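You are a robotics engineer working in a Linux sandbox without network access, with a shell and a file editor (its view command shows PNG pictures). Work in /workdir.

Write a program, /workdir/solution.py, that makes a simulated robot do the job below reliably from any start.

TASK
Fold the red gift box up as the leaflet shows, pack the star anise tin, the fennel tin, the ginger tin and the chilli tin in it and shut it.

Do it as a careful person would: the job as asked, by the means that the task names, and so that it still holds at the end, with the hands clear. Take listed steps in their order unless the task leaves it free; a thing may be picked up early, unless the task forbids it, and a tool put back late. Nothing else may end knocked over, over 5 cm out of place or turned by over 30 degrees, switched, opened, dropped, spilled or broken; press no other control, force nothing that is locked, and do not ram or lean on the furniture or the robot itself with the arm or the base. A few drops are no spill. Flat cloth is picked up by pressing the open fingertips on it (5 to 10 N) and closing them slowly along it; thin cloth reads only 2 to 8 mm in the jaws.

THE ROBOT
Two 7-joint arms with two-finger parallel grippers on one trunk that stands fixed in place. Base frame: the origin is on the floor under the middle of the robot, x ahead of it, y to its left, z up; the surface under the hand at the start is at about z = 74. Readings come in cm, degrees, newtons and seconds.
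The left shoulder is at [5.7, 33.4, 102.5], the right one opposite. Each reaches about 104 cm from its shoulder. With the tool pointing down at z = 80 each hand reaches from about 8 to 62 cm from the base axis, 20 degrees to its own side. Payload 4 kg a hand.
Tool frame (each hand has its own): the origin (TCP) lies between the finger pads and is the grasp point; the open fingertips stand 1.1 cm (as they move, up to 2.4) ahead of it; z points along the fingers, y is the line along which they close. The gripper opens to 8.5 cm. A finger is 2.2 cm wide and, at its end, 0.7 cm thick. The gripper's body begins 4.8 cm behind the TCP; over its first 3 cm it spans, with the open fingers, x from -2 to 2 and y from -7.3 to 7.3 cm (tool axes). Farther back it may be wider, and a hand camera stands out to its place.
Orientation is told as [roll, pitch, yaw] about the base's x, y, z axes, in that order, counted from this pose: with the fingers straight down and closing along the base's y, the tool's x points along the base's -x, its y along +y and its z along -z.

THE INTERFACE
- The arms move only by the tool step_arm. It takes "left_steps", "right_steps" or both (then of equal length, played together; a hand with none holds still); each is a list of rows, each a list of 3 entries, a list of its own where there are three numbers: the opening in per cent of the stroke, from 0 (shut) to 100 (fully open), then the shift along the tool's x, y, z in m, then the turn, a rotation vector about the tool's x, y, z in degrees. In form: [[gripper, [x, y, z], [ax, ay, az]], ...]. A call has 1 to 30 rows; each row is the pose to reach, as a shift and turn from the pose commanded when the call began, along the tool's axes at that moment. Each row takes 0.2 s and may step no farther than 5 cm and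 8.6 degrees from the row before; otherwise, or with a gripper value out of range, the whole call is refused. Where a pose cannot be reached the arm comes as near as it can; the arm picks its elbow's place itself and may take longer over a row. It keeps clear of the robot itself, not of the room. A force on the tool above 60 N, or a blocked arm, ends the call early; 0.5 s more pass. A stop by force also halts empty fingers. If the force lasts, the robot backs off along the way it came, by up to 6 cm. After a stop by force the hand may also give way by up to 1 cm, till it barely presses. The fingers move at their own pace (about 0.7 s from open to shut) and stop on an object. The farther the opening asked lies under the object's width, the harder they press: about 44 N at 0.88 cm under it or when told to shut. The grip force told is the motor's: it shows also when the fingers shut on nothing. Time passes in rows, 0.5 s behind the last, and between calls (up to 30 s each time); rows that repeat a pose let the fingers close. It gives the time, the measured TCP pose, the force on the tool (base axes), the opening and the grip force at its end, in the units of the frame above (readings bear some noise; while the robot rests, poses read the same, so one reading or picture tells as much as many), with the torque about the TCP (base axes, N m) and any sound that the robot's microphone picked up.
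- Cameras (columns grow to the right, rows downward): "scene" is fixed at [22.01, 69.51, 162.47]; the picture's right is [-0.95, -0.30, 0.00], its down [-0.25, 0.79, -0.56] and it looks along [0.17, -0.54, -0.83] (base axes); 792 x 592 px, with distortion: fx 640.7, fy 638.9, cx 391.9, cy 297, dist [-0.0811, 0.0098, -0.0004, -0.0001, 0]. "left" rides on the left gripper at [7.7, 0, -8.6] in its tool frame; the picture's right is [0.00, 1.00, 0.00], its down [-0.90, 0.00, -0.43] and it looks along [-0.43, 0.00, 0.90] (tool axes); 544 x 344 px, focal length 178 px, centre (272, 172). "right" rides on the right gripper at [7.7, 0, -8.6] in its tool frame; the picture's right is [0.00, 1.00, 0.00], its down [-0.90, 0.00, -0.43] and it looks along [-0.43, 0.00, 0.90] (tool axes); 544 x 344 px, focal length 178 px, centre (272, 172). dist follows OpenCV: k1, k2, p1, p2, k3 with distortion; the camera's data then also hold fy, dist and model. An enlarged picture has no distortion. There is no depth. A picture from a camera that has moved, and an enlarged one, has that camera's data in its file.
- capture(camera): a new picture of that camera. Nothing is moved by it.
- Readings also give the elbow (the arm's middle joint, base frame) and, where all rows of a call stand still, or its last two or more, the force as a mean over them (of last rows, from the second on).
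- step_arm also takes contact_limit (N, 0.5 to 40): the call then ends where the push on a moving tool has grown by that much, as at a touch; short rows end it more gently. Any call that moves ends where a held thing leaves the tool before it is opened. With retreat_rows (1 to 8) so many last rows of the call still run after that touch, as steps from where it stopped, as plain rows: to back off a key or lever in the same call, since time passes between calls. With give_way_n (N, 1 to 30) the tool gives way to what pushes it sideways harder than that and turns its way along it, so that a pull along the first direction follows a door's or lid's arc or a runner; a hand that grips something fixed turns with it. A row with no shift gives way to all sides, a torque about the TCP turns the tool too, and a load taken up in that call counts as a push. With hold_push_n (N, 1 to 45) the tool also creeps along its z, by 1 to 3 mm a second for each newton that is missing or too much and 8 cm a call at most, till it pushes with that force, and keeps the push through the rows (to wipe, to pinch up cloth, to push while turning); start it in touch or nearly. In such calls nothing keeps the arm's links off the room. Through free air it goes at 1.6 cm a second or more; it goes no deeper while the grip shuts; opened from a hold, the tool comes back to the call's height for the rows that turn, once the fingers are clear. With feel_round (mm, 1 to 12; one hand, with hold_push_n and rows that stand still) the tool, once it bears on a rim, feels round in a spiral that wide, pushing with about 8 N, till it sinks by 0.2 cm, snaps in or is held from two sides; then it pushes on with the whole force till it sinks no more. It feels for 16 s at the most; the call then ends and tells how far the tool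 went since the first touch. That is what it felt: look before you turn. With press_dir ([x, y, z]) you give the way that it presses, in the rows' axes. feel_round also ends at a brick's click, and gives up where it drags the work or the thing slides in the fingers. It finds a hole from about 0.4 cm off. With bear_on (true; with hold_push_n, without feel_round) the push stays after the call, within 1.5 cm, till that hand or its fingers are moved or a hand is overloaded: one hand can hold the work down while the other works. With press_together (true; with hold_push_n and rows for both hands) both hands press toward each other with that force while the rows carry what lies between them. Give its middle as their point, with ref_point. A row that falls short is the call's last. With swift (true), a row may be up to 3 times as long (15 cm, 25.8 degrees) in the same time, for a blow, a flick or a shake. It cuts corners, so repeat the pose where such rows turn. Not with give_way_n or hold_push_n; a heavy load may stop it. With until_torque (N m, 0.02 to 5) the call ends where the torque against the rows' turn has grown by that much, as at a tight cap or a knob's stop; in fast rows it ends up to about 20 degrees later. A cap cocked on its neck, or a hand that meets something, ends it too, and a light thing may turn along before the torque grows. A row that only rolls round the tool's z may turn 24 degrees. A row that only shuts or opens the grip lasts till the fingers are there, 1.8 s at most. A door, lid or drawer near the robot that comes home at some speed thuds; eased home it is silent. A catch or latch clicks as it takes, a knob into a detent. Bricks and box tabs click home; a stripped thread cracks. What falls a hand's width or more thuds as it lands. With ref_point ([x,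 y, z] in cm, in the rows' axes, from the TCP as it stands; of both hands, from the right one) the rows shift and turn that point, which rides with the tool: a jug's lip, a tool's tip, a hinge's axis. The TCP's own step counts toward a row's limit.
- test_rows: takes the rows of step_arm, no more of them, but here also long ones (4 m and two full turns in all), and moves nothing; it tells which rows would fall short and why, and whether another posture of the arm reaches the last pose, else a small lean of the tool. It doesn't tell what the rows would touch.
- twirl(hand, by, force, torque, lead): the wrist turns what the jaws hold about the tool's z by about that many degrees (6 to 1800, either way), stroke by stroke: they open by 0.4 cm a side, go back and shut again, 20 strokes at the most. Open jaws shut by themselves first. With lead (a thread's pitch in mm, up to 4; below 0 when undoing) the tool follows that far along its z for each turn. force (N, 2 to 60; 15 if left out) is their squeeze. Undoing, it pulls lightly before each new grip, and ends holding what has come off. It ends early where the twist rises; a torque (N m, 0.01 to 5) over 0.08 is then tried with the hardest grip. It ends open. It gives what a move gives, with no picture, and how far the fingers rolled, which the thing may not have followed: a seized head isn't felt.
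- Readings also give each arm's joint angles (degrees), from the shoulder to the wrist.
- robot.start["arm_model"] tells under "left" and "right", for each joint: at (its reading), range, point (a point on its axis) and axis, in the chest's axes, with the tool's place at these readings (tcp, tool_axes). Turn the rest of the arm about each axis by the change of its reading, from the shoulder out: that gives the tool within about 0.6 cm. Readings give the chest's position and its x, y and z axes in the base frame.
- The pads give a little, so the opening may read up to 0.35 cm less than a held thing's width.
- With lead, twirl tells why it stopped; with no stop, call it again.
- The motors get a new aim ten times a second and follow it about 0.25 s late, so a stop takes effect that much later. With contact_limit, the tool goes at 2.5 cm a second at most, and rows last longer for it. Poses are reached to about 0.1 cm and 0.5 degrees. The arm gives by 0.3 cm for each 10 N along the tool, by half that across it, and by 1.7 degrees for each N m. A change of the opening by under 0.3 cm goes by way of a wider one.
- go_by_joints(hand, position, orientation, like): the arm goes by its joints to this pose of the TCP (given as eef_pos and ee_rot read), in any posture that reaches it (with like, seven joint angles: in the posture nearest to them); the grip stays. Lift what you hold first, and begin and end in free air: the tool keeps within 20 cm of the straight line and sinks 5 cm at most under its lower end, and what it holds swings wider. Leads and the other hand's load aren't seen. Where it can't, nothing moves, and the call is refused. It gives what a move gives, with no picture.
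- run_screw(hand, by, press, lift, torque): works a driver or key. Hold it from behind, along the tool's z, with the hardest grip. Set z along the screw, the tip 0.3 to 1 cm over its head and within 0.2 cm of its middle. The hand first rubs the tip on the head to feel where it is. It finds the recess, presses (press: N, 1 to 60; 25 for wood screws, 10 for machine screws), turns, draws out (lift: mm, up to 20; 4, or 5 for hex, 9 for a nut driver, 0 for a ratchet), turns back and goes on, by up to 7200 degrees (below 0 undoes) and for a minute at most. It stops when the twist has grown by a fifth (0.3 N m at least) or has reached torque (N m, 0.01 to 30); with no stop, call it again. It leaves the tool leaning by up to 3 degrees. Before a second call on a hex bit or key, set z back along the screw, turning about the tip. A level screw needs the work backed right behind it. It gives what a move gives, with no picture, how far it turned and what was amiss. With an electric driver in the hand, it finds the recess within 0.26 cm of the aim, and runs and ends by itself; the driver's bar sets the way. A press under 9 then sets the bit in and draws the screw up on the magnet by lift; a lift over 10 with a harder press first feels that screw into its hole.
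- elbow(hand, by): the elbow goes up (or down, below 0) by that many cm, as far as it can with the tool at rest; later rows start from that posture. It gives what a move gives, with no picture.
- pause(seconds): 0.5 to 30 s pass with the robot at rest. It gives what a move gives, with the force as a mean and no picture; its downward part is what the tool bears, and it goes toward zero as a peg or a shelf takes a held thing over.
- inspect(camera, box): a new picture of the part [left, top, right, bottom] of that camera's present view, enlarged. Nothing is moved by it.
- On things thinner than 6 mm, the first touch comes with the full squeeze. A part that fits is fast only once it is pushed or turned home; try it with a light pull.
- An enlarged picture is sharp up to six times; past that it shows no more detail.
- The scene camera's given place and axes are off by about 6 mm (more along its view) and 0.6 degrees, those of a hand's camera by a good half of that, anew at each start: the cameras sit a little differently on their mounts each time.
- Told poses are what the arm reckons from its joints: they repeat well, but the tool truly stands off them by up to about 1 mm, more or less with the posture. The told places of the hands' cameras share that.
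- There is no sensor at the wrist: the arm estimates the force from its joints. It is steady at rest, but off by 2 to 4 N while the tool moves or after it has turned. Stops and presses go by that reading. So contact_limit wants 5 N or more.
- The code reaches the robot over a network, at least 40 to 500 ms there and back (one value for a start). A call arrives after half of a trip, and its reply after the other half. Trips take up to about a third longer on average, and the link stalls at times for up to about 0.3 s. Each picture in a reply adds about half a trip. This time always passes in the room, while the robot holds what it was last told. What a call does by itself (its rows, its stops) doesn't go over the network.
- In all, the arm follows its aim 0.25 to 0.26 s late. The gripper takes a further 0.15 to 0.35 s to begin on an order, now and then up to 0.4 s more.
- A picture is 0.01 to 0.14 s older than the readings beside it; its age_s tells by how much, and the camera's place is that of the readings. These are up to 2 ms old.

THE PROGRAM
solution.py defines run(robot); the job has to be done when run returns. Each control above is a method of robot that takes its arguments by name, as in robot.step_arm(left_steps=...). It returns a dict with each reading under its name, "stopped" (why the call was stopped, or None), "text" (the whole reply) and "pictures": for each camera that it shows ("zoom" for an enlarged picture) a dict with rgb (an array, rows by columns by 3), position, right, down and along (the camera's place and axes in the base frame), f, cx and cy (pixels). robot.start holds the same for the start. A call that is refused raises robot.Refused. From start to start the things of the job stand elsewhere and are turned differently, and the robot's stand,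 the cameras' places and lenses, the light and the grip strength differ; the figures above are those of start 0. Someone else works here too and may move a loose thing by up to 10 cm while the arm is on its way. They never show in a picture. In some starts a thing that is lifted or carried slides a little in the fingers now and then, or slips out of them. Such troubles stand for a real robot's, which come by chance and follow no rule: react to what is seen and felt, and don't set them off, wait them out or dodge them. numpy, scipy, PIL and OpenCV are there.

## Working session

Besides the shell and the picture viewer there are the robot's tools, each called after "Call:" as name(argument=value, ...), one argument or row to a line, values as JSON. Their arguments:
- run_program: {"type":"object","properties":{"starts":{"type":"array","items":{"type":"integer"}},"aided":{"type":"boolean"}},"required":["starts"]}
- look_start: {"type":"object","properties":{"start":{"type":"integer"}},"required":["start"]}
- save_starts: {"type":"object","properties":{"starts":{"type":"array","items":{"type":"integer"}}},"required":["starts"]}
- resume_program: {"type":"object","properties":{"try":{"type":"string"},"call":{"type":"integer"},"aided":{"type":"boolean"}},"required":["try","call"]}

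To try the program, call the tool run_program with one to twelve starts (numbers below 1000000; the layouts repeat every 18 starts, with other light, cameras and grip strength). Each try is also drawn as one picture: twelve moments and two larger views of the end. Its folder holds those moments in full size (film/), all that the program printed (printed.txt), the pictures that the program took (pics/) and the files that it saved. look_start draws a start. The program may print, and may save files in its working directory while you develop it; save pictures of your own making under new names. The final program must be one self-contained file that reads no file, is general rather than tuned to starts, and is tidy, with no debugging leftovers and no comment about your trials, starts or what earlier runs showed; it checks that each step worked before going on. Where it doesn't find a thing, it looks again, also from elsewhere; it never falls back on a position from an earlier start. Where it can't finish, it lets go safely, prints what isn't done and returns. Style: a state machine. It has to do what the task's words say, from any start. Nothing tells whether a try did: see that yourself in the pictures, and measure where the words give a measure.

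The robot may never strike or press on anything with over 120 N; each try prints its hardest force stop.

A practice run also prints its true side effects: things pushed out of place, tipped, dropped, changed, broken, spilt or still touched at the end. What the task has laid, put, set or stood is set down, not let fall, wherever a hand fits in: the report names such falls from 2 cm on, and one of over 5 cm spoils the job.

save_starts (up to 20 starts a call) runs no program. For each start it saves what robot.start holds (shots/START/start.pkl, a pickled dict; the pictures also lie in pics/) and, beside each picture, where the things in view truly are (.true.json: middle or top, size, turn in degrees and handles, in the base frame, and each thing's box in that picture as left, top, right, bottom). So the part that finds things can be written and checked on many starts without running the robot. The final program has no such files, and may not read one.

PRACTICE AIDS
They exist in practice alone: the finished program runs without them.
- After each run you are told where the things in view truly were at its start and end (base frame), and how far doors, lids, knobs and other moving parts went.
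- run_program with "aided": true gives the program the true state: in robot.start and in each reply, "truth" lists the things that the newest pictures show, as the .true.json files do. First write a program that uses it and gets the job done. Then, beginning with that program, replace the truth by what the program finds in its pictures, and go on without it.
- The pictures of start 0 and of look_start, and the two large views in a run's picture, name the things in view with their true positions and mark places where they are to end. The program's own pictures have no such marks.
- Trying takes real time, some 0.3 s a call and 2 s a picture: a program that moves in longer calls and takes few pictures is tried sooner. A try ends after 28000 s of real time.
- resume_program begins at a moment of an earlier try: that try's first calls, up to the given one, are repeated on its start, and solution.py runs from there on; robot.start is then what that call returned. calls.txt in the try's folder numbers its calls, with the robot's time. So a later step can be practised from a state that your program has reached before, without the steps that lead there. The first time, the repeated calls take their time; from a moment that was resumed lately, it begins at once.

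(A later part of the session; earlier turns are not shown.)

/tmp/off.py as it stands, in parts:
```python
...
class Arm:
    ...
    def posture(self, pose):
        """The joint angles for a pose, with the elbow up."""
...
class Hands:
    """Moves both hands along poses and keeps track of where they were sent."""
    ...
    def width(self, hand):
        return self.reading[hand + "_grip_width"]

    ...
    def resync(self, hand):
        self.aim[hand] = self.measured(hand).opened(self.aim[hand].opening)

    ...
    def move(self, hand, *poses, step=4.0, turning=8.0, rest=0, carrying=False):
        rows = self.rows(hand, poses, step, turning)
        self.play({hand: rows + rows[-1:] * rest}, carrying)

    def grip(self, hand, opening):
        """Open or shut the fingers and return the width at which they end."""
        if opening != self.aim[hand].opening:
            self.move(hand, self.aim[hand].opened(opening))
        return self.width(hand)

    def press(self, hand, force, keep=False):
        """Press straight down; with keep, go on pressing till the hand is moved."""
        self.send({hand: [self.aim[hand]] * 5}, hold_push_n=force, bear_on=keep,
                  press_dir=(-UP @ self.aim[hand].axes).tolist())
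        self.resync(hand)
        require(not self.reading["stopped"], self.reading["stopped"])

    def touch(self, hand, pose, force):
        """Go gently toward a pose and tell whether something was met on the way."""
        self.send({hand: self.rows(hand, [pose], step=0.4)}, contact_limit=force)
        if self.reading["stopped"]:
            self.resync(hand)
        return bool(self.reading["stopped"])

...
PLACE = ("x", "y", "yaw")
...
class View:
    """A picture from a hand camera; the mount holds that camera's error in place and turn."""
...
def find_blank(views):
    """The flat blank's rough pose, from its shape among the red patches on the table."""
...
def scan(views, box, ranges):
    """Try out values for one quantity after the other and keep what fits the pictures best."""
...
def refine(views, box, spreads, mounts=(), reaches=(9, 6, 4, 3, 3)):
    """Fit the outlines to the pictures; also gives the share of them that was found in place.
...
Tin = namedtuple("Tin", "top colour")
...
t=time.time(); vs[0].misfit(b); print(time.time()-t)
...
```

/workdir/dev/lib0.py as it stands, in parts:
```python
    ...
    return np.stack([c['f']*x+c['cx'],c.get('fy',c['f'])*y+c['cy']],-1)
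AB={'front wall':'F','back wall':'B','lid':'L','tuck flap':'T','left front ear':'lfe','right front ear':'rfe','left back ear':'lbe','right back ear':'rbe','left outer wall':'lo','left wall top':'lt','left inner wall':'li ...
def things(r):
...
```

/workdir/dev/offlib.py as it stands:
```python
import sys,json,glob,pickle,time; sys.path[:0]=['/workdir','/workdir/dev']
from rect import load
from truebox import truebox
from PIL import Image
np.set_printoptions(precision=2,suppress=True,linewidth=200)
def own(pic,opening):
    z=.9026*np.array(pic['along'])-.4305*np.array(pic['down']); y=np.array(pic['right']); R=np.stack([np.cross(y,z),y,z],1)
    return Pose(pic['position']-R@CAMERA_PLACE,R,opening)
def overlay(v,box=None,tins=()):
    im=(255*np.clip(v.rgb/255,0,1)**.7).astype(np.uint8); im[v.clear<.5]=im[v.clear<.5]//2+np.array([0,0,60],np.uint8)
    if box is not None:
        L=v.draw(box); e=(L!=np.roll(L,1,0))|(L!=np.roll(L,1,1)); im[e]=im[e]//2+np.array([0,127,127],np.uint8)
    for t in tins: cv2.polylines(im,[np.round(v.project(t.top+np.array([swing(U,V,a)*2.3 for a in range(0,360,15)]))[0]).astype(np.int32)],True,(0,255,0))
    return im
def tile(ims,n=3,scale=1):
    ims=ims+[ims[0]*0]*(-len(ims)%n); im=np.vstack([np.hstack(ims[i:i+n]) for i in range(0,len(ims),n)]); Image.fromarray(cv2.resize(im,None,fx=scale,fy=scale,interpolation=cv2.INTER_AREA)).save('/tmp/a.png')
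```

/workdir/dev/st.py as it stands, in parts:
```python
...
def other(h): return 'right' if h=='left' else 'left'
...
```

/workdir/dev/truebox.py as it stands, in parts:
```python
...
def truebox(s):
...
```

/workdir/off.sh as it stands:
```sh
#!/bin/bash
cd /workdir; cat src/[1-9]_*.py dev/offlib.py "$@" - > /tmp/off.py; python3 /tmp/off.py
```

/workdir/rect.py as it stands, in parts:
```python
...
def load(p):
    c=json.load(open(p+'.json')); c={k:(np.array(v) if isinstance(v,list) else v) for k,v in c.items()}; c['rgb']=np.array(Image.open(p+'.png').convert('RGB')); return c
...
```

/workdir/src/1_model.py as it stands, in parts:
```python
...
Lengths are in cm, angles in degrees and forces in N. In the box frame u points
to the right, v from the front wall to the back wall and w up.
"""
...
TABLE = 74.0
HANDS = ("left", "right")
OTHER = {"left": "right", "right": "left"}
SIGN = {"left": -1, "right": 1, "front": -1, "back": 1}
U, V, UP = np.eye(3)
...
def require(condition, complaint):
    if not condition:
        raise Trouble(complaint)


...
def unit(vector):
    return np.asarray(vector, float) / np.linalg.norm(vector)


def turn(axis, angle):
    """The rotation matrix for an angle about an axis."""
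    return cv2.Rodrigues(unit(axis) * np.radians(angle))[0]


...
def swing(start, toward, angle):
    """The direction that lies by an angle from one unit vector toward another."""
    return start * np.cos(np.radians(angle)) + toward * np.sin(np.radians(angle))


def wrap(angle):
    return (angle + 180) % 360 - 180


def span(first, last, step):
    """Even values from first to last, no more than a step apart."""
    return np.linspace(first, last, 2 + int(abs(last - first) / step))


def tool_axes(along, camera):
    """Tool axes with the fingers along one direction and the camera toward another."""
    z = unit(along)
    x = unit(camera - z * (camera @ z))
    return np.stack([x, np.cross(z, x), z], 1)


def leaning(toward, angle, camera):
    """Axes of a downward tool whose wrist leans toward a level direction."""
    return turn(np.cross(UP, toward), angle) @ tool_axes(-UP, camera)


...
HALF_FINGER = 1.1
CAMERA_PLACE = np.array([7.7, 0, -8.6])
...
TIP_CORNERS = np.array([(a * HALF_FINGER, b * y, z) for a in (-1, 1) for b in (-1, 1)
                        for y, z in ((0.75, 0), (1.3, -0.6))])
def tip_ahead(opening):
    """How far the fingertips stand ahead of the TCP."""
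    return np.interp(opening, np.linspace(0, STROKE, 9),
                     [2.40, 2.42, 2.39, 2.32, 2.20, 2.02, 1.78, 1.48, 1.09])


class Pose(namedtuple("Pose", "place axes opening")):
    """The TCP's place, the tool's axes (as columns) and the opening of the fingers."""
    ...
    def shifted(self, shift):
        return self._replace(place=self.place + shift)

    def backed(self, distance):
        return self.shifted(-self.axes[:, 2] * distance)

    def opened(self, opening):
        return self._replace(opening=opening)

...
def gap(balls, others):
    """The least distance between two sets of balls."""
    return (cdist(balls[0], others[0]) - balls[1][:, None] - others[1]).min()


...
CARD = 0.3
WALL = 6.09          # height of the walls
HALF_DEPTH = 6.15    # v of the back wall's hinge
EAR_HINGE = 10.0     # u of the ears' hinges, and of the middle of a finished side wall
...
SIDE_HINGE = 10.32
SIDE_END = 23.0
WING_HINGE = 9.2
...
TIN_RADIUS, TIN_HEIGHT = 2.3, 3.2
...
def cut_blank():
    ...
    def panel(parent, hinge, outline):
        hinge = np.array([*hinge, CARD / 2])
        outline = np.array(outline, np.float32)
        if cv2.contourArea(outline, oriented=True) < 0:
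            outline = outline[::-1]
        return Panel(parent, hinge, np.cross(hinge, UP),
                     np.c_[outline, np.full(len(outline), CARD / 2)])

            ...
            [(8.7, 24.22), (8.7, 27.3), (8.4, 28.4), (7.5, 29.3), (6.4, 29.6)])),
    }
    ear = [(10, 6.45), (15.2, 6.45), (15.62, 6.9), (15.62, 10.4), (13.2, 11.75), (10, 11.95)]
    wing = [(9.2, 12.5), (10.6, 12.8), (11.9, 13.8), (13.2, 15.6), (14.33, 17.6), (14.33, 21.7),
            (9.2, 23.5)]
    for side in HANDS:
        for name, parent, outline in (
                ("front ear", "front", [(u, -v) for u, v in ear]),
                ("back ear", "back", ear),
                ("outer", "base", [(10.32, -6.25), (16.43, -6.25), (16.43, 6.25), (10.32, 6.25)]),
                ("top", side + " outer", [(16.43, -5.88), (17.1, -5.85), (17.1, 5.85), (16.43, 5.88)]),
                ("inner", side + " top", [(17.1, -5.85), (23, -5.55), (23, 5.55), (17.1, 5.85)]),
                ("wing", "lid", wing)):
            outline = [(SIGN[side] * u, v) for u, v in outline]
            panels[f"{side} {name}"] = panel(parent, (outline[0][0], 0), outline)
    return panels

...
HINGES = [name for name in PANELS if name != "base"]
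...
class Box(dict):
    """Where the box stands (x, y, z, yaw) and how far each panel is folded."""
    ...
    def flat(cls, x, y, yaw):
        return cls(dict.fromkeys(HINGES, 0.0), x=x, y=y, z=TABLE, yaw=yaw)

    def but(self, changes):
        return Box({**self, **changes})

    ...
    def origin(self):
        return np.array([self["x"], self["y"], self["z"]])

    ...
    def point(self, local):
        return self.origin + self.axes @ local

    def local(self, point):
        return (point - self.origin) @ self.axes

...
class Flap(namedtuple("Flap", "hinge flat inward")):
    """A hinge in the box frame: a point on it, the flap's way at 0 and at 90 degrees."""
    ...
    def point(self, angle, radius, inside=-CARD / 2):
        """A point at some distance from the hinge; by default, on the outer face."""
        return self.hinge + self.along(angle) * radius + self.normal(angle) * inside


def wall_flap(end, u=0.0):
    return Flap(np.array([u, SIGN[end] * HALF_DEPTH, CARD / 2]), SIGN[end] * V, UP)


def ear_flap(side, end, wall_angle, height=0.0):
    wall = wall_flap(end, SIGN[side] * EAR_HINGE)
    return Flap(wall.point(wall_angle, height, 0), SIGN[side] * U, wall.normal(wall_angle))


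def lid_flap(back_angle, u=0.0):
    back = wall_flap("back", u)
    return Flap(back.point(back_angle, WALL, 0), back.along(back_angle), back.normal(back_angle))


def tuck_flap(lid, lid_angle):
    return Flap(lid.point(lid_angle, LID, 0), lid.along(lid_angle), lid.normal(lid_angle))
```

View /tmp/a.png

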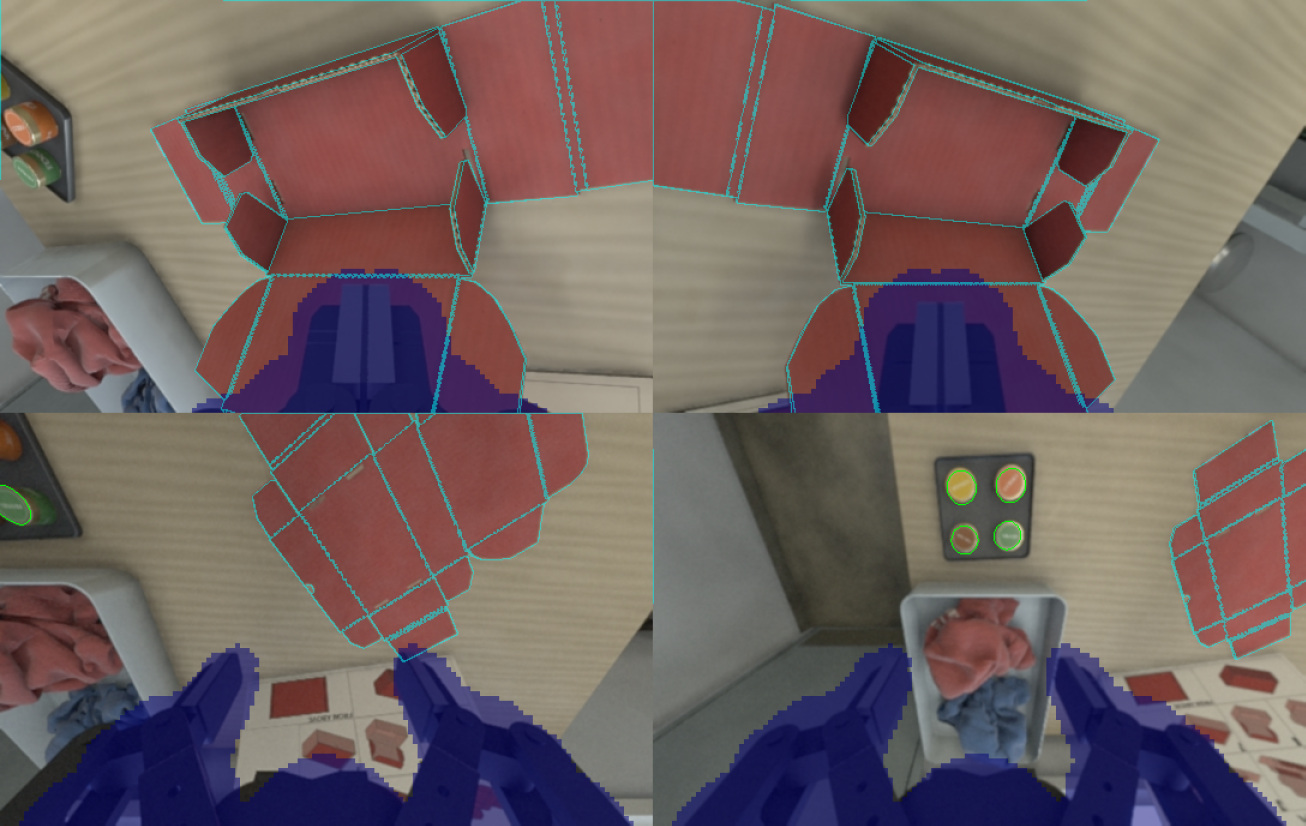

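```bash
cd /workdir; cat > src/4_work.py <<'E'
# ------------------------------------------- keeping track of the workplace

TINS = ("star anise", "fennel", "ginger", "chilli")
TIN_HUES = (17, 125, 48, 15)
TIN_SLOTS = ((-3.3, 3.0), (3.3, 3.0), (-3.3, -2.3), (3.3, -2.3))
FACING = -90.0       # the yaw at which the front wall faces the robot


def side_hinges(side):
    return [f"{side} {name}" for name in ("outer", "top", "inner", "front ear", "back ear")]


class Bench:
    """What is known of the box and the tins, and the looks and moves that all steps share."""

    def __init__(self, robot):
        self.robot = robot
        self.hands = Hands(robot)
        self.mounts = {hand: np.zeros(6) for hand in HANDS}
        self.box = None
        self.expected = {}      # what the present step is meant to change in the box
        self.locked = set()     # the side walls whose tabs are home
        self.loose_tins, self.packed_tins = [], []
        self.far_limit = None   # the table is known to be free up to this x

    def things(self):
        """Balls round the box and the tins."""
        dots = self.box.dots() if self.box else np.zeros((0, 3))
        tins = [tin.top - UP * TIN_HEIGHT / 2 for tin in self.loose_tins + self.packed_tins]
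        return np.vstack([dots, *tins]), np.r_[np.full(len(dots), 0.2), np.full(len(tins), 2.7)]

    def travel(self, hand, pose):
        self.hands.travel(hand, pose, self.things())

    def view(self, hand, points=None):
        """A new picture from a hand, enlarged round the points if some are given."""
        pose = self.hands.measured(hand)
        if points is None:
            picture = self.robot.capture(camera=hand)["pictures"][hand]
        else:
            x, y, z = ((points - pose.place) @ pose.axes - CAMERA_PLACE).T
            depth = np.maximum(0.9 * z - 0.43 * x, 1)
            pixels = (178 * np.array([y, -0.9 * x - 0.43 * z]) / depth).T + (272, 172)
            low = np.clip(pixels.min(0) - 14, 0, (480, 300))
            high = np.clip(pixels.max(0) + 14, low + 40, (544, 344))
            picture = self.robot.inspect(
                camera=hand, box=[int(value) for value in (*low, *high)])["pictures"]["zoom"]
        blockers = zip(*(self.hands.measured(each).balls() for each in HANDS))
        return View(picture, self.mounts[hand], map(np.concatenate, blockers))

    def station(self, hand, box, roll=0):
        """The pose beside the box from which a hand looks at it."""
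        out = -SIGN[hand] * V
        axes = leaning(out - 0.3 * U, 31, swing(unit(0.15 * V - U), out, roll))
        return Pose(np.array([np.clip(box["x"] - 3, 36, 44), box["y"], TABLE + 25]) + 19 * out, axes, 0.0)

    def settle_at(self, hand, pose):
        """Go to a pose in free air and bring the elbow back up if it has wandered."""
        self.travel(hand, pose)
        if np.abs(self.hands.joints(hand) - self.hands.arms[hand].posture(pose)).max() > 15:
            self.hands.by_joints(hand, pose)

    def stand_back(self, roll=0):
        for hand in sorted(HANDS, key=lambda each: -self.hands.aim[each].place[2]):
            self.settle_at(hand, self.station(hand, self.box, roll))

    def overview(self, hand, x, y):
        """A picture from high over a place on the table."""
        self.settle_at(hand, Pose(np.array([x, y, TABLE + 32]), leaning(-U, 4, -U - SIGN[hand] * V / 2), 0.0))
        return self.view(hand)

    def survey(self):
        """Find the blank, and measure on it how the cameras sit on their mounts."""
        self.box = None
        for x, y in ((42, 36), (50, 44), (36, 26)):
            views = [self.overview("left", x, y), self.overview("right", x, -0.8 * y)]
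            box = find_blank(views)
            if box:
                break
        require(box, "the blank is not to be seen")
        self.box = box
        for roll in (170, 85, 0):
            self.stand_back(roll)
            views += [self.view(hand, box.dots()) for hand in HANDS]
        self.box, share = refine(views, box, {"x": 3, "y": 3, "yaw": 6, "z": 0.03},
                                 list(self.mounts.values()), (12, 9, 6, 4, 3, 3))
        require(share > 0.75 and all(self.agrees([view], self.box) for view in views),
                "the pictures of the blank do not agree")
        self.locate_tins(views)
        self.far_limit = self.box.dots()[:, 0].max() - 2

    def locate_tins(self, views):
        """Find the tins that are not packed yet, looking from other places if some are missing."""
        wanted = len(TINS) - len(self.packed_tins)
        places = [("right", 42, -28), ("right", 42, -5), ("right", 36, -42), ("left", 42, 36)]
        while True:
            tins = find_tins(views, (14, -60), (70, 50)) if views else []
            tins = [tin for tin in tins if not self.in_box(tin)][:wanted]
            if len(tins) == wanted or not places:
                break
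            views = views[-1:] + [self.overview(*places.pop(0))]
        self.loose_tins = tins
        require(tins, "no tin is to be seen")

    def in_box(self, tin):
        return (np.abs(self.box.local(tin.top)[:2]) < (EAR_HINGE, HALF_DEPTH)).all()

    def agrees(self, views, box):
        """Whether red is seen where the model has it; tins and print cover some of the card."""
        missing, total = sum(view.missing(box) for view in views)
        return missing <= total * (0.25 if len(self.locked) == 2 else 0.025) + 60

    def fit(self, views, widely):
        """The box that fits the pictures best, and whether it fits them well."""
        fixed = [name for side in self.locked for name in side_hinges(side)]
        changed = [name for name in HINGES if name not in fixed and (widely or name in self.expected)]
        near = [({name: 1}, (-2, -1.2, -0.6, 0.6, 1.2, 2)) for name in PLACE]
        far = [({name: 1}, range(-12, 13)) for name in "xyxy"] + [({"yaw": 3}, range(-12, 13))]
        coarse = [({name: 7}, range(-19, 20)) for name in changed]
        fine = [({name: 3}, range(-4, 5)) for name in changed]
        guesses = [self.box.but(self.expected), self.box][:1 + bool(self.expected)]
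        if widely:
            rated = [scan(views, guess, far * 2 + coarse + near + fine) for guess in guesses]
        else:
            rated = [scan(views, guess, near) for guess in guesses]
        box = scan(views, min(rated, key=lambda entry: entry[0])[1], coarse + fine)[1]
        folded = [name for name in HINGES if name not in fixed and abs(box[name]) > 2]
        box, share = refine(views, box, {"x": 2, "y": 2, "yaw": 5, **dict.fromkeys(folded + changed, 6)})
        return box, share > 0.55 and self.agrees(views, box)

    def look(self):
        """Step back and measure the box; if that fails, search wider and from other angles."""
        for roll, widely in ((0, False), (0, True), (60, True), (170, True)):
            self.stand_back(roll)
            dots = None if widely else np.vstack([self.box.dots(), self.box.but(self.expected).dots()])
            views = [self.view(hand, dots) for hand in HANDS]
            box, good = self.fit(views, widely)
            if good:
                break
        require(good, "the box cannot be made out")
        self.box, self.expected = box, {}
        if len(self.locked) == 2 and box["lid"] < 15:
            tins = find_tins(views, box.origin[:2] - 10, box.origin[:2] + 10)
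            self.packed_tins = [tin for tin in tins if self.in_box(tin)]

    def approach(self, poses):
        """Bring the hands to poses near the box and make sure that it is still in its place."""
        for hand, pose in poses.items():
            self.travel(hand, pose)
        views = [self.view(hand) for hand in HANDS]
        box = refine(views, self.box, {"x": 0.5, "y": 0.5, "yaw": 2}, reaches=(8, 5, 3))[0]
        require(self.agrees(views, self.box) and np.linalg.norm(box.origin - self.box.origin) < 0.4,
                "the box is no longer where it was")

    def hold(self, hand, pose, force):
        """Hold the box down with the shut fingers."""
        self.hands.move(hand, pose.shifted(UP * 1.0), step=2)
        self.hands.press(hand, force, keep=True)
        height = self.hands.measured(hand).place[2] - pose.place[2]
        require(abs(height) < 1 and self.hands.force(hand)[2] > force / 2, "the box is not held")

    def pinch(self, hand, what):
        require(0.12 < self.hands.grip(hand, 0.0) < 0.6, f"the fingers missed {what}")

    def let_go(self):
        """Release what the fingers hold and draw the hands back from the box."""
        for hand in HANDS:
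            try:
                pose = self.hands.measured(hand)
                if 0.1 < pose.opening < 7:
                    self.hands.grip(hand, pose.opening + 1.2)
                self.hands.resync(hand)
                if pose.tip()[2] < TABLE + 20:
                    self.hands.move(hand, self.hands.aim[hand].backed(8).shifted(UP), step=1.5)
            except (Trouble, self.robot.Refused) as trouble:
                print(f"The {hand} hand could not draw back: {trouble}")


E
cat > src/5_steps.py <<'E'
# ---------------------------------------------------------------- the steps

def edge_lift(box, flap, length, squeeze, camera, angles):
    """Upright fingers that press on a flap's free edge, carry it up and push it over."""
    axes = tool_axes(-UP, camera)
    return [box.pose(flap.point(angle, length - squeeze, -0.25) + flap.flat * HALF_FINGER, axes)
            for angle in angles]


def ear_pinch(box, side, wall_angle, ear_angle, grasp, opening=0.0):
    """Fingers round a back ear; the grasp is (radius, height, slope, camera sign)."""
    radius, height, slope, camera = grasp
    ear = ear_flap(side, "back", wall_angle, height)
    wall = wall_flap("back").along(wall_angle)
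    axes = tool_axes(-swing(ear.along(ear_angle), wall, slope), camera * wall)
    return box.pose(ear.point(ear_angle, radius, 0), axes, opening)


class Folder(Bench):
    """The steps of the job. Card springs back, so each crease is bent well past its angle."""

    def ease(self, paths):
        """How well the arms can follow their paths and keep clear of each other."""
        arms = self.hands.arms
        poses = {hand: paths.get(hand) or [self.station(hand, self.box)] for hand in HANDS}
        balls = [[arms[hand].balls(pose) for pose in poses[hand]] for hand in HANDS]
        room = min(gap(left, right) for left, right in product(*balls))
        return min(30 + room, 5 * room + 10,
                   *(arms[hand].ease(pose) for hand in paths for pose in paths[hand]))

    def meet_edge(self, hand, flap, length, camera, squeeze, force=0):
        """Come down beside a flat flap and press on its edge; gives the squeeze it took."""
        def at(squeeze):
            return edge_lift(self.box, flap, length, squeeze, camera, [0])[0]

        self.hands.move(hand, at(-0.8).shifted(UP * 0.7), step=2)
        self.hands.move(hand, at(-0.7), at(squeeze), step=0.3, rest=2)
        while force and squeeze < 1.5:
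            missing = force - self.hands.force(hand) @ self.box.axes @ flap.flat
            if missing < 2:
                break
            squeeze += min(0.5, 0.045 * missing)
            self.hands.move(hand, at(squeeze), step=0.2, rest=2)
        return squeeze

    def raise_front_wall(self):
        """One hand holds the base; the other lifts the wall by its edge and bends it over."""
        box, hands = self.box, self.hands

        def plan(hand, u, toward):
            wall = wall_flap("front", u)
            bend = []
            for angle in span(56, 178, 7):
                lean = np.interp(angle, (50, 100), (0, 20))
                tip = wall.point(angle, 5) + swing(-V, -UP, lean) * HALF_FINGER
                bend.append(box.pose(tip, leaning(-V, lean, -V)))
            hover = edge_lift(box, wall, WALL, -0.8, -V, [0])[0].shifted(UP * 5)
            holder = box.pose(np.array([u + 2 * toward, 3.5, 0.7]), leaning(toward * U, 45, V))
            rating = self.ease({hand: [hover, bend[-1]], OTHER[hand]: [holder]}) - 0.3 * u * toward
            return rating, hand, wall, hover, bend, holder

        _, hand, wall, hover, bend, holder = max(
            (plan(*choice) for choice in product(HANDS, (-3.5, 3.5), (-1, 1))), key=lambda entry: entry[0])
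        self.approach({OTHER[hand]: holder.shifted(UP * 5), hand: hover})
        self.expected = {"front": 85, "left front ear": -35, "right front ear": -35}
        self.hold(OTHER[hand], holder, 42)
        squeeze = self.meet_edge(hand, wall, WALL, -V, 0.3, force=18)
        hands.move(hand, *edge_lift(box, wall, WALL, squeeze, -V, span(3, 50, 4)))
        hands.move(hand, *bend, step=0.7, rest=2)
        self.robot.pause(seconds=15)
        hands.move(hand, *bend[::-1], bend[0].shifted(UP * 7), step=1.5)
        hands.move(OTHER[hand], holder.shifted(UP * 10))

    def slide(self, x, y):
        """Pinch the front wall and slide the box to a place where it faces the robot."""
        box, hands = self.box, self.hands
        goal = {"x": x, "y": y, "yaw": box["yaw"] + wrap(FACING - box["yaw"])}

        def footprint(stage):
            dots = stage.dots()
            return dots[dots[:, 2] < TABLE + 1]

        # On the way the card keeps off the far and the right side, where other things stand.
        ends = np.vstack([footprint(box), footprint(box.but(goal))])
        far = max(self.far_limit, footprint(box.but(goal))[:, 0].max())
        stages = [box]
        for share in np.linspace(0, 1, 13):
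            stage = box.but({name: box[name] + share * (goal[name] - box[name]) for name in goal})
            stage["x"] -= max(0, footprint(stage)[:, 0].max() - far)
            stage["y"] += max(0, ends[:, 1].min() - footprint(stage)[:, 1].min())
            stages.append(stage)

        def plan(hand, u, camera):
            wall = wall_flap("front", u)
            axes = tool_axes(-wall.along(box["front"]), camera * U)
            path = [stage.pose(wall.point(box["front"], 3.75, 0), axes) for stage in stages]
            return self.ease({hand: path[::4] + path[-1:]}), hand, path

        _, hand, path = max((plan(*choice) for choice in product(HANDS, (-4, 4), (-1, 1))),
                            key=lambda entry: entry[0])
        aside = max(stages, key=lambda stage: SIGN[hand] * stage["y"])
        self.approach({OTHER[hand]: self.station(OTHER[hand], aside).shifted(SIGN[hand] * V * 4),
                       hand: path[0].opened(4.2).backed(6)})
        hands.move(hand, path[0].opened(4.2).backed(-0.15), step=1.5)
        self.pinch(hand, "the front wall")
        self.expected = goal
        hands.move(hand, *path, step=0.8, turning=3)
        hands.grip(hand, 4.2)
        hands.move(hand, hands.aim[hand].backed(8))
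        self.box = stages[-1]

    def lift_back_ear(self):
        """Stand the left back ear up, so that it makes a handle for the back wall."""
        box, ear = self.box, ear_flap("left", "back", 0, 2.5)
        holder = box.pose(np.array([6, 8.65, 0.6]), leaning(U, 35, -U))
        lift = edge_lift(box, ear, EAR, 0.4, U, span(3, 50, 4))
        bend = edge_lift(box, ear, EAR, 1.5, U, span(56, 94, 7))
        self.approach({"right": holder.shifted(UP * 5),
                       "left": edge_lift(box, ear, EAR, -0.8, U, [0])[0].shifted(UP * 5)})
        self.expected = {"left back ear": 45}
        self.hold("right", holder, 35)
        self.meet_edge("left", ear, EAR, U, 0.4)
        self.hands.move("left", *lift, *bend, step=0.7, rest=2)
        away = bend[0].shifted(box.axes @ (-2, 0, 1))
        self.hands.move("left", away, away.shifted(UP * 7), step=1.5)
        self.hands.move("right", holder.shifted(UP * 10))

    def raise_back_wall(self):
        """Pinch the raised ear and roll the back wall, with the lid, up and over by it."""
        box, hands = self.box, self.hands
        first_wall, first_ear = box["back"], max(box["left back ear"], 40)

        def pinch(angle, opening=0.0, radius=2.3):
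            ear = np.interp(angle, (first_wall, 90, 160), (first_ear, 0, -35))
            pose = ear_pinch(box, "left", angle, ear, (radius, 2.3, 23, 1), opening)
            return pose.shifted(UP * np.interp(angle, (30, 90), (0, 0.15)))

        holder = box.pose(np.array([19, 0, CARD]), tool_axes(-UP, -V))
        self.approach({"right": holder.shifted(UP * 5), "left": pinch(first_wall, 3.5, 9)})
        self.expected = {"back": 61, "left back ear": 0, "right back ear": -15}
        self.hold("right", holder, 30)
        hands.move("left", pinch(first_wall, 2.6), step=1)
        self.pinch("left", "the back ear")
        hands.move("left", *map(pinch, span(first_wall, 140, 6)), rest=2)
        hands.move("left", *map(pinch, span(140, 62, 7)))
        hands.grip("left", 2.6)
        hands.move("left", pinch(62, 2.6, 11))
        hands.move("right", holder.shifted(UP * 10))

    def fold_ear(self, side, end):
        """Push an ear in from the side while the other hand holds the far side panel."""
        box, out = self.box, SIGN[side] * U

        def push(angle):
            toward = swing(out, -SIGN[end] * V, np.interp(angle, (90, 150), (0, 70)))
            axes = leaning(toward, np.interp(angle, (40, 110), (62, 18)), -out)
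            corners = TIP_CORNERS @ axes.T
            ear = ear_flap(side, end, box[end], np.interp(angle, (40, 110), (2.4, 0.7)))
            along, normal = ear.along(max(angle, 0)), ear.normal(max(angle, 0))
            tip = (ear.point(angle, EAR, 0) - along * np.interp(angle, (0, 90), (1.9, 1.3))
                   - normal * (CARD / 2 + (corners @ normal).max()))
            tip[2] = max(tip[2], 0.6 - corners[:, 2].min())
            return box.pose(tip, axes)

        name = f"{side} {end} ear"
        first = min(box[name] - 28, 40)
        holder = box.pose(-19 * out + UP * CARD, tool_axes(-UP, -V - U))
        self.approach({OTHER[side]: holder.shifted(UP * 5), side: push(first).backed(6)})
        self.expected = {name: 84}
        self.hold(OTHER[side], holder, 25)
        self.hands.move(side, *map(push, span(first, 157, 7.5)), step=2, rest=4)
        self.hands.move(side, *map(push, span(157, 60, 7.5)), push(60).backed(9), step=2)
        self.hands.move(OTHER[side], holder.shifted(UP * 10))

    def side_finger(self, side, contact, lean, roll=0, opening=0.0, thickness=0.75):
        """Fingers that lean outward and touch a point with their innermost corner."""
        out = SIGN[side] * U
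        corner = swing(HALF_FINGER, opening / 2 + thickness, roll)
        return self.box.pose(contact + swing(out, -UP, lean) * corner,
                             leaning(out, lean, swing(-U, -V, roll)), opening)

    def fold_side_wall(self, side):
        """Raise the outer wall, roll the inner wall over the ears and click its tabs home."""
        box, hands, helper = self.box, self.hands, OTHER[side]
        out, line = SIGN[side] * U, -0.8 * V
        inner = Flap(line + out * 16.76 + UP * CARD / 2, out, UP)
        holder = box.pose(-3 * out + (0, -0.6, 0.6), leaning(-out, 33, out))
        self.approach({helper: holder.backed(6),
                       side: edge_lift(box, inner, 6.24, -0.8, -U, [0])[0].shifted(UP * 5)})
        self.expected = {**dict.fromkeys(side_hinges(side), 90), "front": 88, "back": 88}
        self.hold(helper, holder, 35)
        if box[side + " outer"] < 5 and box[side + " top"] + box[side + " inner"] < 10:
            self.meet_edge(side, inner, 6.24, -U, 0.7)
            hands.move(side, *edge_lift(box, inner, 6.24, 0.75, -U, [1, 2, *span(4, 50, 4)]), rest=1)
            hands.move(side, *edge_lift(box, inner, 6.24, -2.3, -U, [48]), step=0.6)
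        self.raise_outer_wall(side, line)

        # The first wall only passes over the ears if the back wall is held upright meanwhile.
        if not self.locked:
            def pinch(angle, opening=0.0):
                ear = min(box[helper + " back ear"], 80)
                return ear_pinch(box, helper, angle, ear, (3.6, 2.8, 76, -1), opening)

            hands.move(helper, holder.backed(9))
            self.travel(helper, pinch(box["back"], 3.0).backed(7))
            hands.move(helper, pinch(box["back"], 3.0), step=1.5)
            self.pinch(helper, "the far back ear")
            hands.move(helper, *map(pinch, span(box["back"], 91, 4)), rest=1)
        self.roll_inner_wall(side, line)
        if not self.locked:
            hands.grip(helper, 3.0)
        self.locked.add(side)
        self.box = box.but(self.expected)
        hands.move(helper, hands.aim[helper].backed(10))

    def raise_outer_wall(self, side, line):
        """Slip under the lifted edge, raise the whole side and bend its upper half inward."""
        out = SIGN[side] * U
        outer = Flap(line + out * SIDE_HINGE + UP * CARD / 2, out, UP)
        top = Flap(outer.point(90, WALL, 0), out, UP)
        path = [self.side_finger(side, line + out * (SIDE_END + beyond) + UP * height, 10)
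                for beyond, height in ((1.5, 4), (0.6, 0.45), (-0.25, 0.45))]
        for angle in (*range(3, 13), *span(13, 90, 5)):
            radius = np.interp(angle, (3, 7, 13), (12.4, 11.6, 8.8))
            lean = np.interp(angle, (3, 7, 13, 45, 90), (10, 32, 50, 50, 35))
            path.append(self.side_finger(side, outer.point(angle, radius), lean))
        for angle in span(90, 150, 4):
            contact = top.point(angle, np.interp(angle, (125, 150), (2, 2.8)),
                                np.interp(angle, (90, 120, 150), (-0.15, 0.6, 0)))
            path.append(self.side_finger(side, contact, np.interp(angle, (90, 150), (35, 5))))
        self.hands.move(side, *path, step=1, rest=1)

    def roll_inner_wall(self, side, line):
        """Straddle the wall, squeeze it, and rock it till the tabs click into their slots."""
        box, hands, out = self.box, self.hands, SIGN[side] * U
        ridge = Flap(line + out * EAR_HINGE + UP * 6.3, out, UP)

        def over(angle, radius, lean, opening=0.0, roll=90):
            contact = ridge.point(angle, radius, -np.interp(angle, (90, 180, 270), (0.47, 0.62, 0.5)))
            return self.side_finger(side, contact, lean, roll, opening,
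                                    np.interp(angle, (160, 200), (0.75, 0)))

        def squeeze(angle):
            radius = np.interp(angle, (205, 250), (4.3, 5.2))
            opening = np.interp(angle, (185, 215), (1.25, 0.65)) + swing(radius, 0.55, angle - 180)
            return over(angle, radius, np.interp(angle, (200, 250), (12, -3)), opening)

        hands.move(side, *(over(150, 2.8, 5, roll=roll) for roll in span(0, 90, 7.5)), rest=1)
        hands.move(side, *(over(*key) for key in np.linspace((150, 2.8, 5), (180, 2, -4), 7)),
                   *(over(angle, 2, -4) for angle in span(184, 200, 4)), rest=1)
        hands.move(side, *(over(*key) for key in np.linspace((200, 2, -4, 0), (180, 3.15, -8, 2.8), 8)),
                   *(over(*key) for key in np.linspace((180, 3.3, -8, 3.15), (180, 4.3, -8, 5.6), 8)),
                   rest=2)
        hands.move(side, over(185, 4.3, 12, 5.6), turning=3)
        hands.move(side, *map(squeeze, span(185, 225, 3.7)), rest=2)
        hands.move(side, *map(squeeze, span(225, 252, 2.5)), rest=2)
        hands.clicks = 0
        hands.grip(side, 0.0)
        for lean, height in ((5, 1.25), (-3, 1.1)) * 6:
            require(hands.width(side) > 0.7, "the inner wall got away from the fingers")
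            if hands.clicks >= 2:
                break
            u = SIDE_HINGE + CARD / 2 - hands.width(side) / 2 + max(0, -lean) * 0.065
            hands.move(side, box.pose(line + out * u + UP * height, leaning(out, lean, -V)),
                       turning=2, rest=2)
        require(hands.clicks, "the tabs did not click")
        hands.grip(side, 4.2)
        hands.move(side, hands.aim[side].shifted(UP * 7))
        hands.grip(side, 0.0)
        above = box.pose(line + out * 9.95 + UP * 6.8, tool_axes(-UP, -V))
        hands.move(side, above)
        hands.press(side, 25)
        hands.move(side, above.shifted(UP * 5))

    def base_holder(self, hand):
        return self.box.pose(np.array([0, -2.3, CARD]), leaning(SIGN[hand] * U - 0.2 * V, 15, -V))

    def fold_wing(self, side):
        """Push a wing round with one finger, then squeeze it against the lid."""
        box, out = self.box, SIGN[side] * U
        lid = lid_flap(box["back"], SIGN[side] * WING_HINGE)
        along, inward = lid.along(box["lid"]), lid.normal(box["lid"])
        axes = tool_axes(-swing(along, out, 60), along)
        corners = np.array([(x, np.sign(axes[:, 1] @ inward) * y, z) for x in (-HALF_FINGER, HALF_FINGER)
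                            for y, z in ((0, 0), (0.75, 0), (1.3, -0.6))]) @ axes.T

        def push(angle):
            wing = Flap(lid.hinge + along * np.interp(angle, (50, 110), (5, 7.4)), out, inward)
            pad = (wing.point(angle, 3.6, -CARD / 2 - (corners @ wing.normal(angle)).max())
                   + inward * np.interp(angle, (0, 20, 50, 95), (0, 1.5, 1.2, 0)))
            opening = (pad - lid.hinge) @ inward + np.interp(angle, (90, 125), (2, 0.2))
            opening = min(5.2, opening) if angle > 90 else 5.2
            return box.pose(pad - inward * opening / 2, axes, opening)

        first = min(box[side + " wing"] - 18, 50)
        holder = self.base_holder(OTHER[side])
        self.approach({OTHER[side]: holder.backed(8), side: push(first).backed(7)})
        self.expected = {side + " wing": 89, "lid": box["lid"]}
        self.hold(OTHER[side], holder, 35)
        self.hands.move(side, *map(push, span(first, 165, 6)), step=2, rest=5)
        self.hands.move(side, *map(push, span(165, 70, 8)), push(70).backed(7))
        self.hands.move(OTHER[side], holder.backed(9))

    def crease_tuck(self):
        """Pinch the tuck flap and bend it forward while bending the lid back."""
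        box, hands = self.box, self.hands

        def pinch(lid_angle, angle, opening=0.0):
            tuck = tuck_flap(lid_flap(box["back"], 1), lid_angle)
            wrist = swing(U, tuck.along(angle), 65)
            axes = tool_axes(-wrist, np.cross(wrist, tuck.normal(angle)))
            return box.pose(tuck.point(angle, 1.5, 0), axes, opening)

        now, bent, relaxed = (box["lid"], box["tuck"]), (-55, 115), (-27, 57)
        holder = self.base_holder("left")
        self.approach({"left": holder.backed(8), "right": pinch(*now, 5.0).backed(7)})
        self.expected = {"lid": -18, "tuck": 53}
        self.hold("left", holder, 35)
        hands.move("right", pinch(*now, 5.0), step=2)
        self.pinch("right", "the tuck flap")
        hands.move("right", *(pinch(*key) for key in np.linspace(now, bent, 20)), rest=4)
        hands.move("right", *(pinch(*key) for key in np.linspace(bent, relaxed, 10)))
        hands.grip("right", 4.2)
        hands.move("right", hands.aim["right"].backed(8))
        hands.move("left", holder.backed(8))

    def next_tin(self):
        """The loose tin whose colour is most like that of the next one on the list."""
        def rank(tin):
            hue, _, brightness = cv2.cvtColor(tin.colour[None, None], cv2.COLOR_RGB2HSV)[0, 0]
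            number = np.abs(wrap(hue - np.array(TIN_HUES[:3]))).argmin()
            return len(TINS) if number == 0 and self.packed_tins else number, brightness

        return min(self.loose_tins, key=rank)

    def pack_tin(self, name):
        """Pick the next tin up and set it down on a free place in the box."""
        box, hands = self.box, self.hands
        packed = [box.local(tin.top)[:2] for tin in self.packed_tins]
        slots = [slot for slot in TIN_SLOTS if all(np.linalg.norm(slot - at) > 4.7 for at in packed)]
        require(slots, "there is no free place in the box")
        axes = box.axes @ leaning(-V, 10, -V)

        def grasp(top, spin=0):
            return Pose(top + UP * (0.1 - tip_ahead(4.6) + 2.0), turn(UP, spin) @ axes, 6.6)

        self.locate_tins([])
        tin = self.next_tin()
        spin = max(range(-90, 181, 30), key=lambda spin: min(
            hands.arms["right"].ease(grasp(tin.top, spin)), 20) - abs(spin) / 20)
        self.travel("right", grasp(tin.top, spin).shifted(UP * 5))
        around = tin.top + 5 * np.array([U, V, -U, -V])
        seen = find_tins([self.view("right", around)], tin.top[:2] - 1.5, tin.top[:2] + 1.5)
        require(seen, f"the {name} tin is no longer where it was")
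        pick = grasp(seen[0].top, spin)
        hands.move("right", pick.shifted(UP * 3), pick, step=1.5)
        require(4.2 < hands.grip("right", 3.0) < 4.9, f"the fingers missed the {name} tin")
        self.loose_tins = [other for other in self.loose_tins if other is not tin]

        u, v = slots[0]
        put = grasp(box.point((u, v, CARD + TIN_HEIGHT)))
        entry = grasp(box.point((u, -2.3, CARD + TIN_HEIGHT + 7.5)))
        way = [pick.shifted(UP * 7.5), entry, put.shifted(UP * 4.5), put.shifted(UP * 1.2)]
        hands.move("right", *(pose.opened(3.0) for pose in way), step=2.5, carrying=True)
        hands.touch("right", put.opened(3.0).shifted(-UP * 0.25), 6)
        hands.grip("right", 5.3)
        hands.move("right", *(pose.opened(5.3) for pose in (put.shifted(UP * 4.5), entry)), step=2)

    def shut_lid(self):
        """Push the lid over, squeeze the tuck flap behind the front wall and press the lid home."""
        box, hands = self.box, self.hands
        lid = lid_flap(90, -1)

        def push(angle):
            axes = leaning(V, 10, -U)
            corners = TIP_CORNERS @ axes.T
            corner = corners[np.argmax(corners @ lid.normal(angle))] * (0, 1, 1)
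            return box.pose(lid.point(angle, LID - 1.5) - corner, axes)

        def between(rear, way, opening):
            return box.pose(rear + way * opening / 2, tool_axes(np.cross(U, way), -U), opening)

        def straddle(lid_angle, tuck_angle, behind, ahead):
            rear = lid.point(lid_angle, LID - behind)
            way = tuck_flap(lid, lid_angle).point(tuck_angle, ahead) - rear
            return between(rear, unit(way), np.linalg.norm(way))

        first = min(box["back"] + box["lid"] - 105, 45)
        holder = box.pose(np.array([10.6, -1, 6.3]), leaning(U, 25, U))
        self.approach({"right": holder.backed(5), "left": push(first).shifted(UP * 7)})
        self.expected = {"lid": 90, "tuck": 90}
        self.hold("right", holder, 25)
        hands.move("left", *map(push, span(first, 55, 5)), step=2)
        hands.move("left", between(lid.point(55, LID), swing(-V, UP, 5), 0.0),
                   *(straddle(55, 58, 1.5 * f, 2.5 * f) for f in span(0.1, 1, 0.1)), step=0.4, rest=2)
        keys = np.array([(55, 58, 1.5, 2.5), (52, 82, 3, 3.4), (52, 112, 4.5, 3.6),
                         (62, 112, 4.5, 3.4), (71, 108, 4.5, 3.1)])
        hands.move("left", *(straddle(*key) for a, b in zip(keys, keys[1:])
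                             for key in np.linspace(a, b, 8)), rest=1)
        down = [between(lid.point(angle, LID - 4.5), -V, 7.0) for angle in span(72, 92, 3)]
        hands.move("left", *down, turning=3, rest=2)
        hands.move("left", down[-1].shifted(UP * 12))
        hands.move("right", holder.backed(8))


E
cat > src/6_job.py <<'E'
# -------------------------------------------------------- the state machine

class State(Enum):
    SURVEY = "find the blank and the tins"
    LOOK = "see how the box stands"
    FRONT_WALL = "raise the front wall"
    SLIDE = "slide the box to x {:.0f}, y {:.0f}"
    HANDLE = "lift a back ear"
    BACK_WALL = "raise the back wall"
    EAR = "fold the {} {} ear in"
    SIDE_WALL = "fold and lock the {} side wall"
    WING = "fold the {} lid wing"
    TUCK = "crease the tuck flap"
    TIN = "pack the {} tin"
    LID = "shut the lid"
    DONE = "done"


class Job(Folder):
    """Alternates between a step and a look that tells which step is due next."""

    ATTEMPTS = 5

    def __init__(self, robot):
        super().__init__(robot)
        self.actions = {
            State.SURVEY: self.survey, State.LOOK: self.look, State.FRONT_WALL: self.raise_front_wall,
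            State.SLIDE: self.slide, State.HANDLE: self.lift_back_ear, State.BACK_WALL: self.raise_back_wall,
            State.EAR: self.fold_ear, State.SIDE_WALL: self.fold_side_wall, State.WING: self.fold_wing,
            State.TUCK: self.crease_tuck, State.TIN: self.pack_tin, State.LID: self.shut_lid}
        self.attempts = Counter()

    def at_place(self, x, y, steps):
        """The steps, led by a slide if the box is not at the place that they need."""
        off = np.hypot(self.box["x"] - x, self.box["y"] - y) > 2.5 or abs(wrap(self.box["yaw"] - FACING)) > 5
        return [(State.SLIDE, round(x), round(y))] + steps if steps and off else steps

    def steps_due(self):
        """What is left to do, in order, as states with their arguments."""
        if self.far_limit is None:
            return [(State.SURVEY,)]
        box = self.box
        sides = [side for side in ("right", "left") if side not in self.locked]
        front = [(State.FRONT_WALL,)] * (box["front"] < 76 and not self.locked)
        back = [(State.HANDLE,)] * (box["left back ear"] < 30) + [(State.BACK_WALL,)]
        walls = [(State.EAR, side, end) for side in sides[::-1] for end in ("front", "back")
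                 if box[f"{side} {end} ear"] < 74]
        walls += [(State.SIDE_WALL, side) for side in sides]
        rest = [(State.WING, side) for side in HANDS if box[side + " wing"] < 80]
        rest += [(State.TUCK,)] * (box["tuck"] < 30)
        rest += [(State.TIN, name) for name in TINS[len(self.packed_tins):]]
        rest += [(State.LID,)] * (box["back"] + box["lid"] < 177)

        # The box is folded well clear of the tins, and packed near them.
        tins_y = max((tin.top[1] for tin in self.loose_tins), default=-np.inf)
        fold_y = np.clip(tins_y + 33, 26, 31)
        pack_y = np.clip(tins_y + 20, 16, 18)
        return (front
                + self.at_place(np.clip(self.far_limit - 29.6, 31, 40), fold_y, back * (box["back"] < 45))
                + self.at_place(43, fold_y, walls) + self.at_place(44, pack_y, rest))

    def run(self):
        state, *arguments = self.steps_due()[0]
        while state is not State.DONE:
            title = state.value.format(*arguments)
            self.attempts[title] += 1
            if self.attempts[title] > self.ATTEMPTS:
                left = [step.value.format(*more) for step, *more in self.steps_due()]
                print(f"Giving up: could not {title}. Not done: {'; '.join(left)}.")
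                return
            try:
                self.actions[state](*arguments)
            except (Trouble, self.robot.Refused) as trouble:
                print(f"Trying to {title}: {trouble}")
                self.let_go()
                state, arguments = state if state is State.SURVEY else State.LOOK, ()
                continue
            if state in (State.SURVEY, State.LOOK):
                del self.attempts[title]
                state, *arguments = (self.steps_due() or [(State.DONE,)])[0]
            else:
                state, arguments = State.LOOK, ()
        print("The box is folded, packed and shut.")


def run(robot):
    Job(robot).run()
E
python3 - <<'E'
s=open('/workdir/src/1_model.py').read()
s=s.replace('''        return Box({**self, **changes})''','''        return Box({name: float(value) for name, value in {**self, **changes}.items()})''')
open('/workdir/src/1_model.py','w').write(s)
E
cat > dev/mock.py <<'E'
# kinematic mock: reports reach margins and clearances per step
def layout(s):
    th={}
    for t in(s,s+18):
        for c in('scene','right','left'):
            for x in json.load(open(f'/workdir/shots/{t}/pics/000_{c}.true.json'))['things']: th[x['name']]=x
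    return th
class Mock:
    Refused=KeyError
    def __init__(s,n): s.start=pickle.load(open(f'/workdir/shots/{n}/start.pkl','rb'))
    def pause(s,**k): pass
class MH(Hands):
    log=None
    def measured(s,h): return s.aim[h] if hasattr(s,'aim') else super().measured(h)
    def joints(s,h): return s.arms[h].posture(s.aim[h])
    def force(s,h): return np.array([0,0,50.])
    def send(s,paths,**o):
        s.clicks+=.3
        for h,P in paths.items():
            for p in P: s.log.append((h,p,s.aim[OTHER[h]]))
            s.aim[h]=P[-1]; w=P[-1].opening; s.reading[h+'_grip_width']=4.5 if w==3 else max(w,1)
    def by_joints(s,h,p): s.aim[h]=p
def mock(n,only=None,thr=12):
    global find_tins
    r=Mock(n); j=Job(r); j.hands=H=MH(r); th=layout(n); j.box=Box.flat(*truebox(n)); H.log=[]
    j.loose_tins=[Tin(np.array(th[k+' tin']['centre'])+UP*1.5,None) for k in TINS]; j.far_limit=j.box.dots()[:,0].max()-2
    T=np.array([t.top for t in j.loose_tins]); c=T.mean(0); a=unit(T[1]-T[0]); b=np.cross(UP,a); g=np.linspace(-8.25,8.25,17)
    obs={'tray':np.array([c*(1,1,0)+(0,0,75.2)+a*x+b*y for x in g for y in g])}
    sx,sy,_=th['red t-shirt']['centre']; obs['tub']=np.array([(sx-11+x,sy+18-y,z) for x in range(30) for y in range(29) if x*y==0 for z in(78,82.5)])
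    def approach(P):
        for h,p in P.items(): j.travel(h,p)
    j.approach=approach; j.pinch=lambda h,w:H.grip(h,0.); j.view=lambda *a:None; j.locate_tins=lambda v:j.overview('right',42,-28); j.next_tin=lambda:j.loose_tins[0]
    find_tins=lambda *a,**k:j.loose_tins[:1]
    j.stand_back()
    for _ in range(30):
        due=j.steps_due()
        if not due: break
        st,*a=due[0]; H.log=[]; msg=''; tins=list(j.loose_tins)
        if only and st not in only and st is not State.SLIDE: return
        try: j.actions[st](*a); j.box=j.box.but(j.expected); j.expected={}; j.stand_back()
        except Trouble as e: print(n,st.name,a,'TROUBLE',e); return
        if st is State.TIN: j.packed_tins.append(Tin(j.box.point((*TIN_SLOTS[len(j.packed_tins)],3.5)),None))
        L=H.log[::4]
        for h in HANDS:
            P=[p for k,p,_ in L if k==h]
            if P:
                e=[H.arms[h].ease(p) for p in P]; i=int(np.argmin(e))
                if e[i]<thr: msg+=f' {h} ease {e[i]:.0f} @{i}/{len(P)} q{H.arms[h].posture(P[i]).round().astype(int).tolist()}'
        if st is not State.TIN and tins: obs['tins']=np.array([t.top+swing(U,V,x)*2.3 for t in tins for x in range(0,360,30)])
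        else: obs.pop('tins',0)
        B=[p.balls() for _,p,_ in L]
        for k,Q in obs.items():
            d=min(gap(b,(Q,0)) for b in B)
            if d<2 and not(k=='tray' and st is State.TIN): msg+=f' {k} {d:.1f}'
        d=min(gap(b,o.balls()) for b,(_,_,o) in zip(B,L))
        if d<.8: msg+=f' hands {d:.1f}'
        if msg: print(n,st.name,a,len(H.log),msg)
E
time ./off.sh dev/mock.py <<'E'
mock(2); mock(6)
E
```

```text
2 FRONT_WALL [] TROUBLE the box is not held
6 FRONT_WALL [] TROUBLE the box is not held
real	0m2.161s
user	0m1.597s
sys	0m0.311s
```

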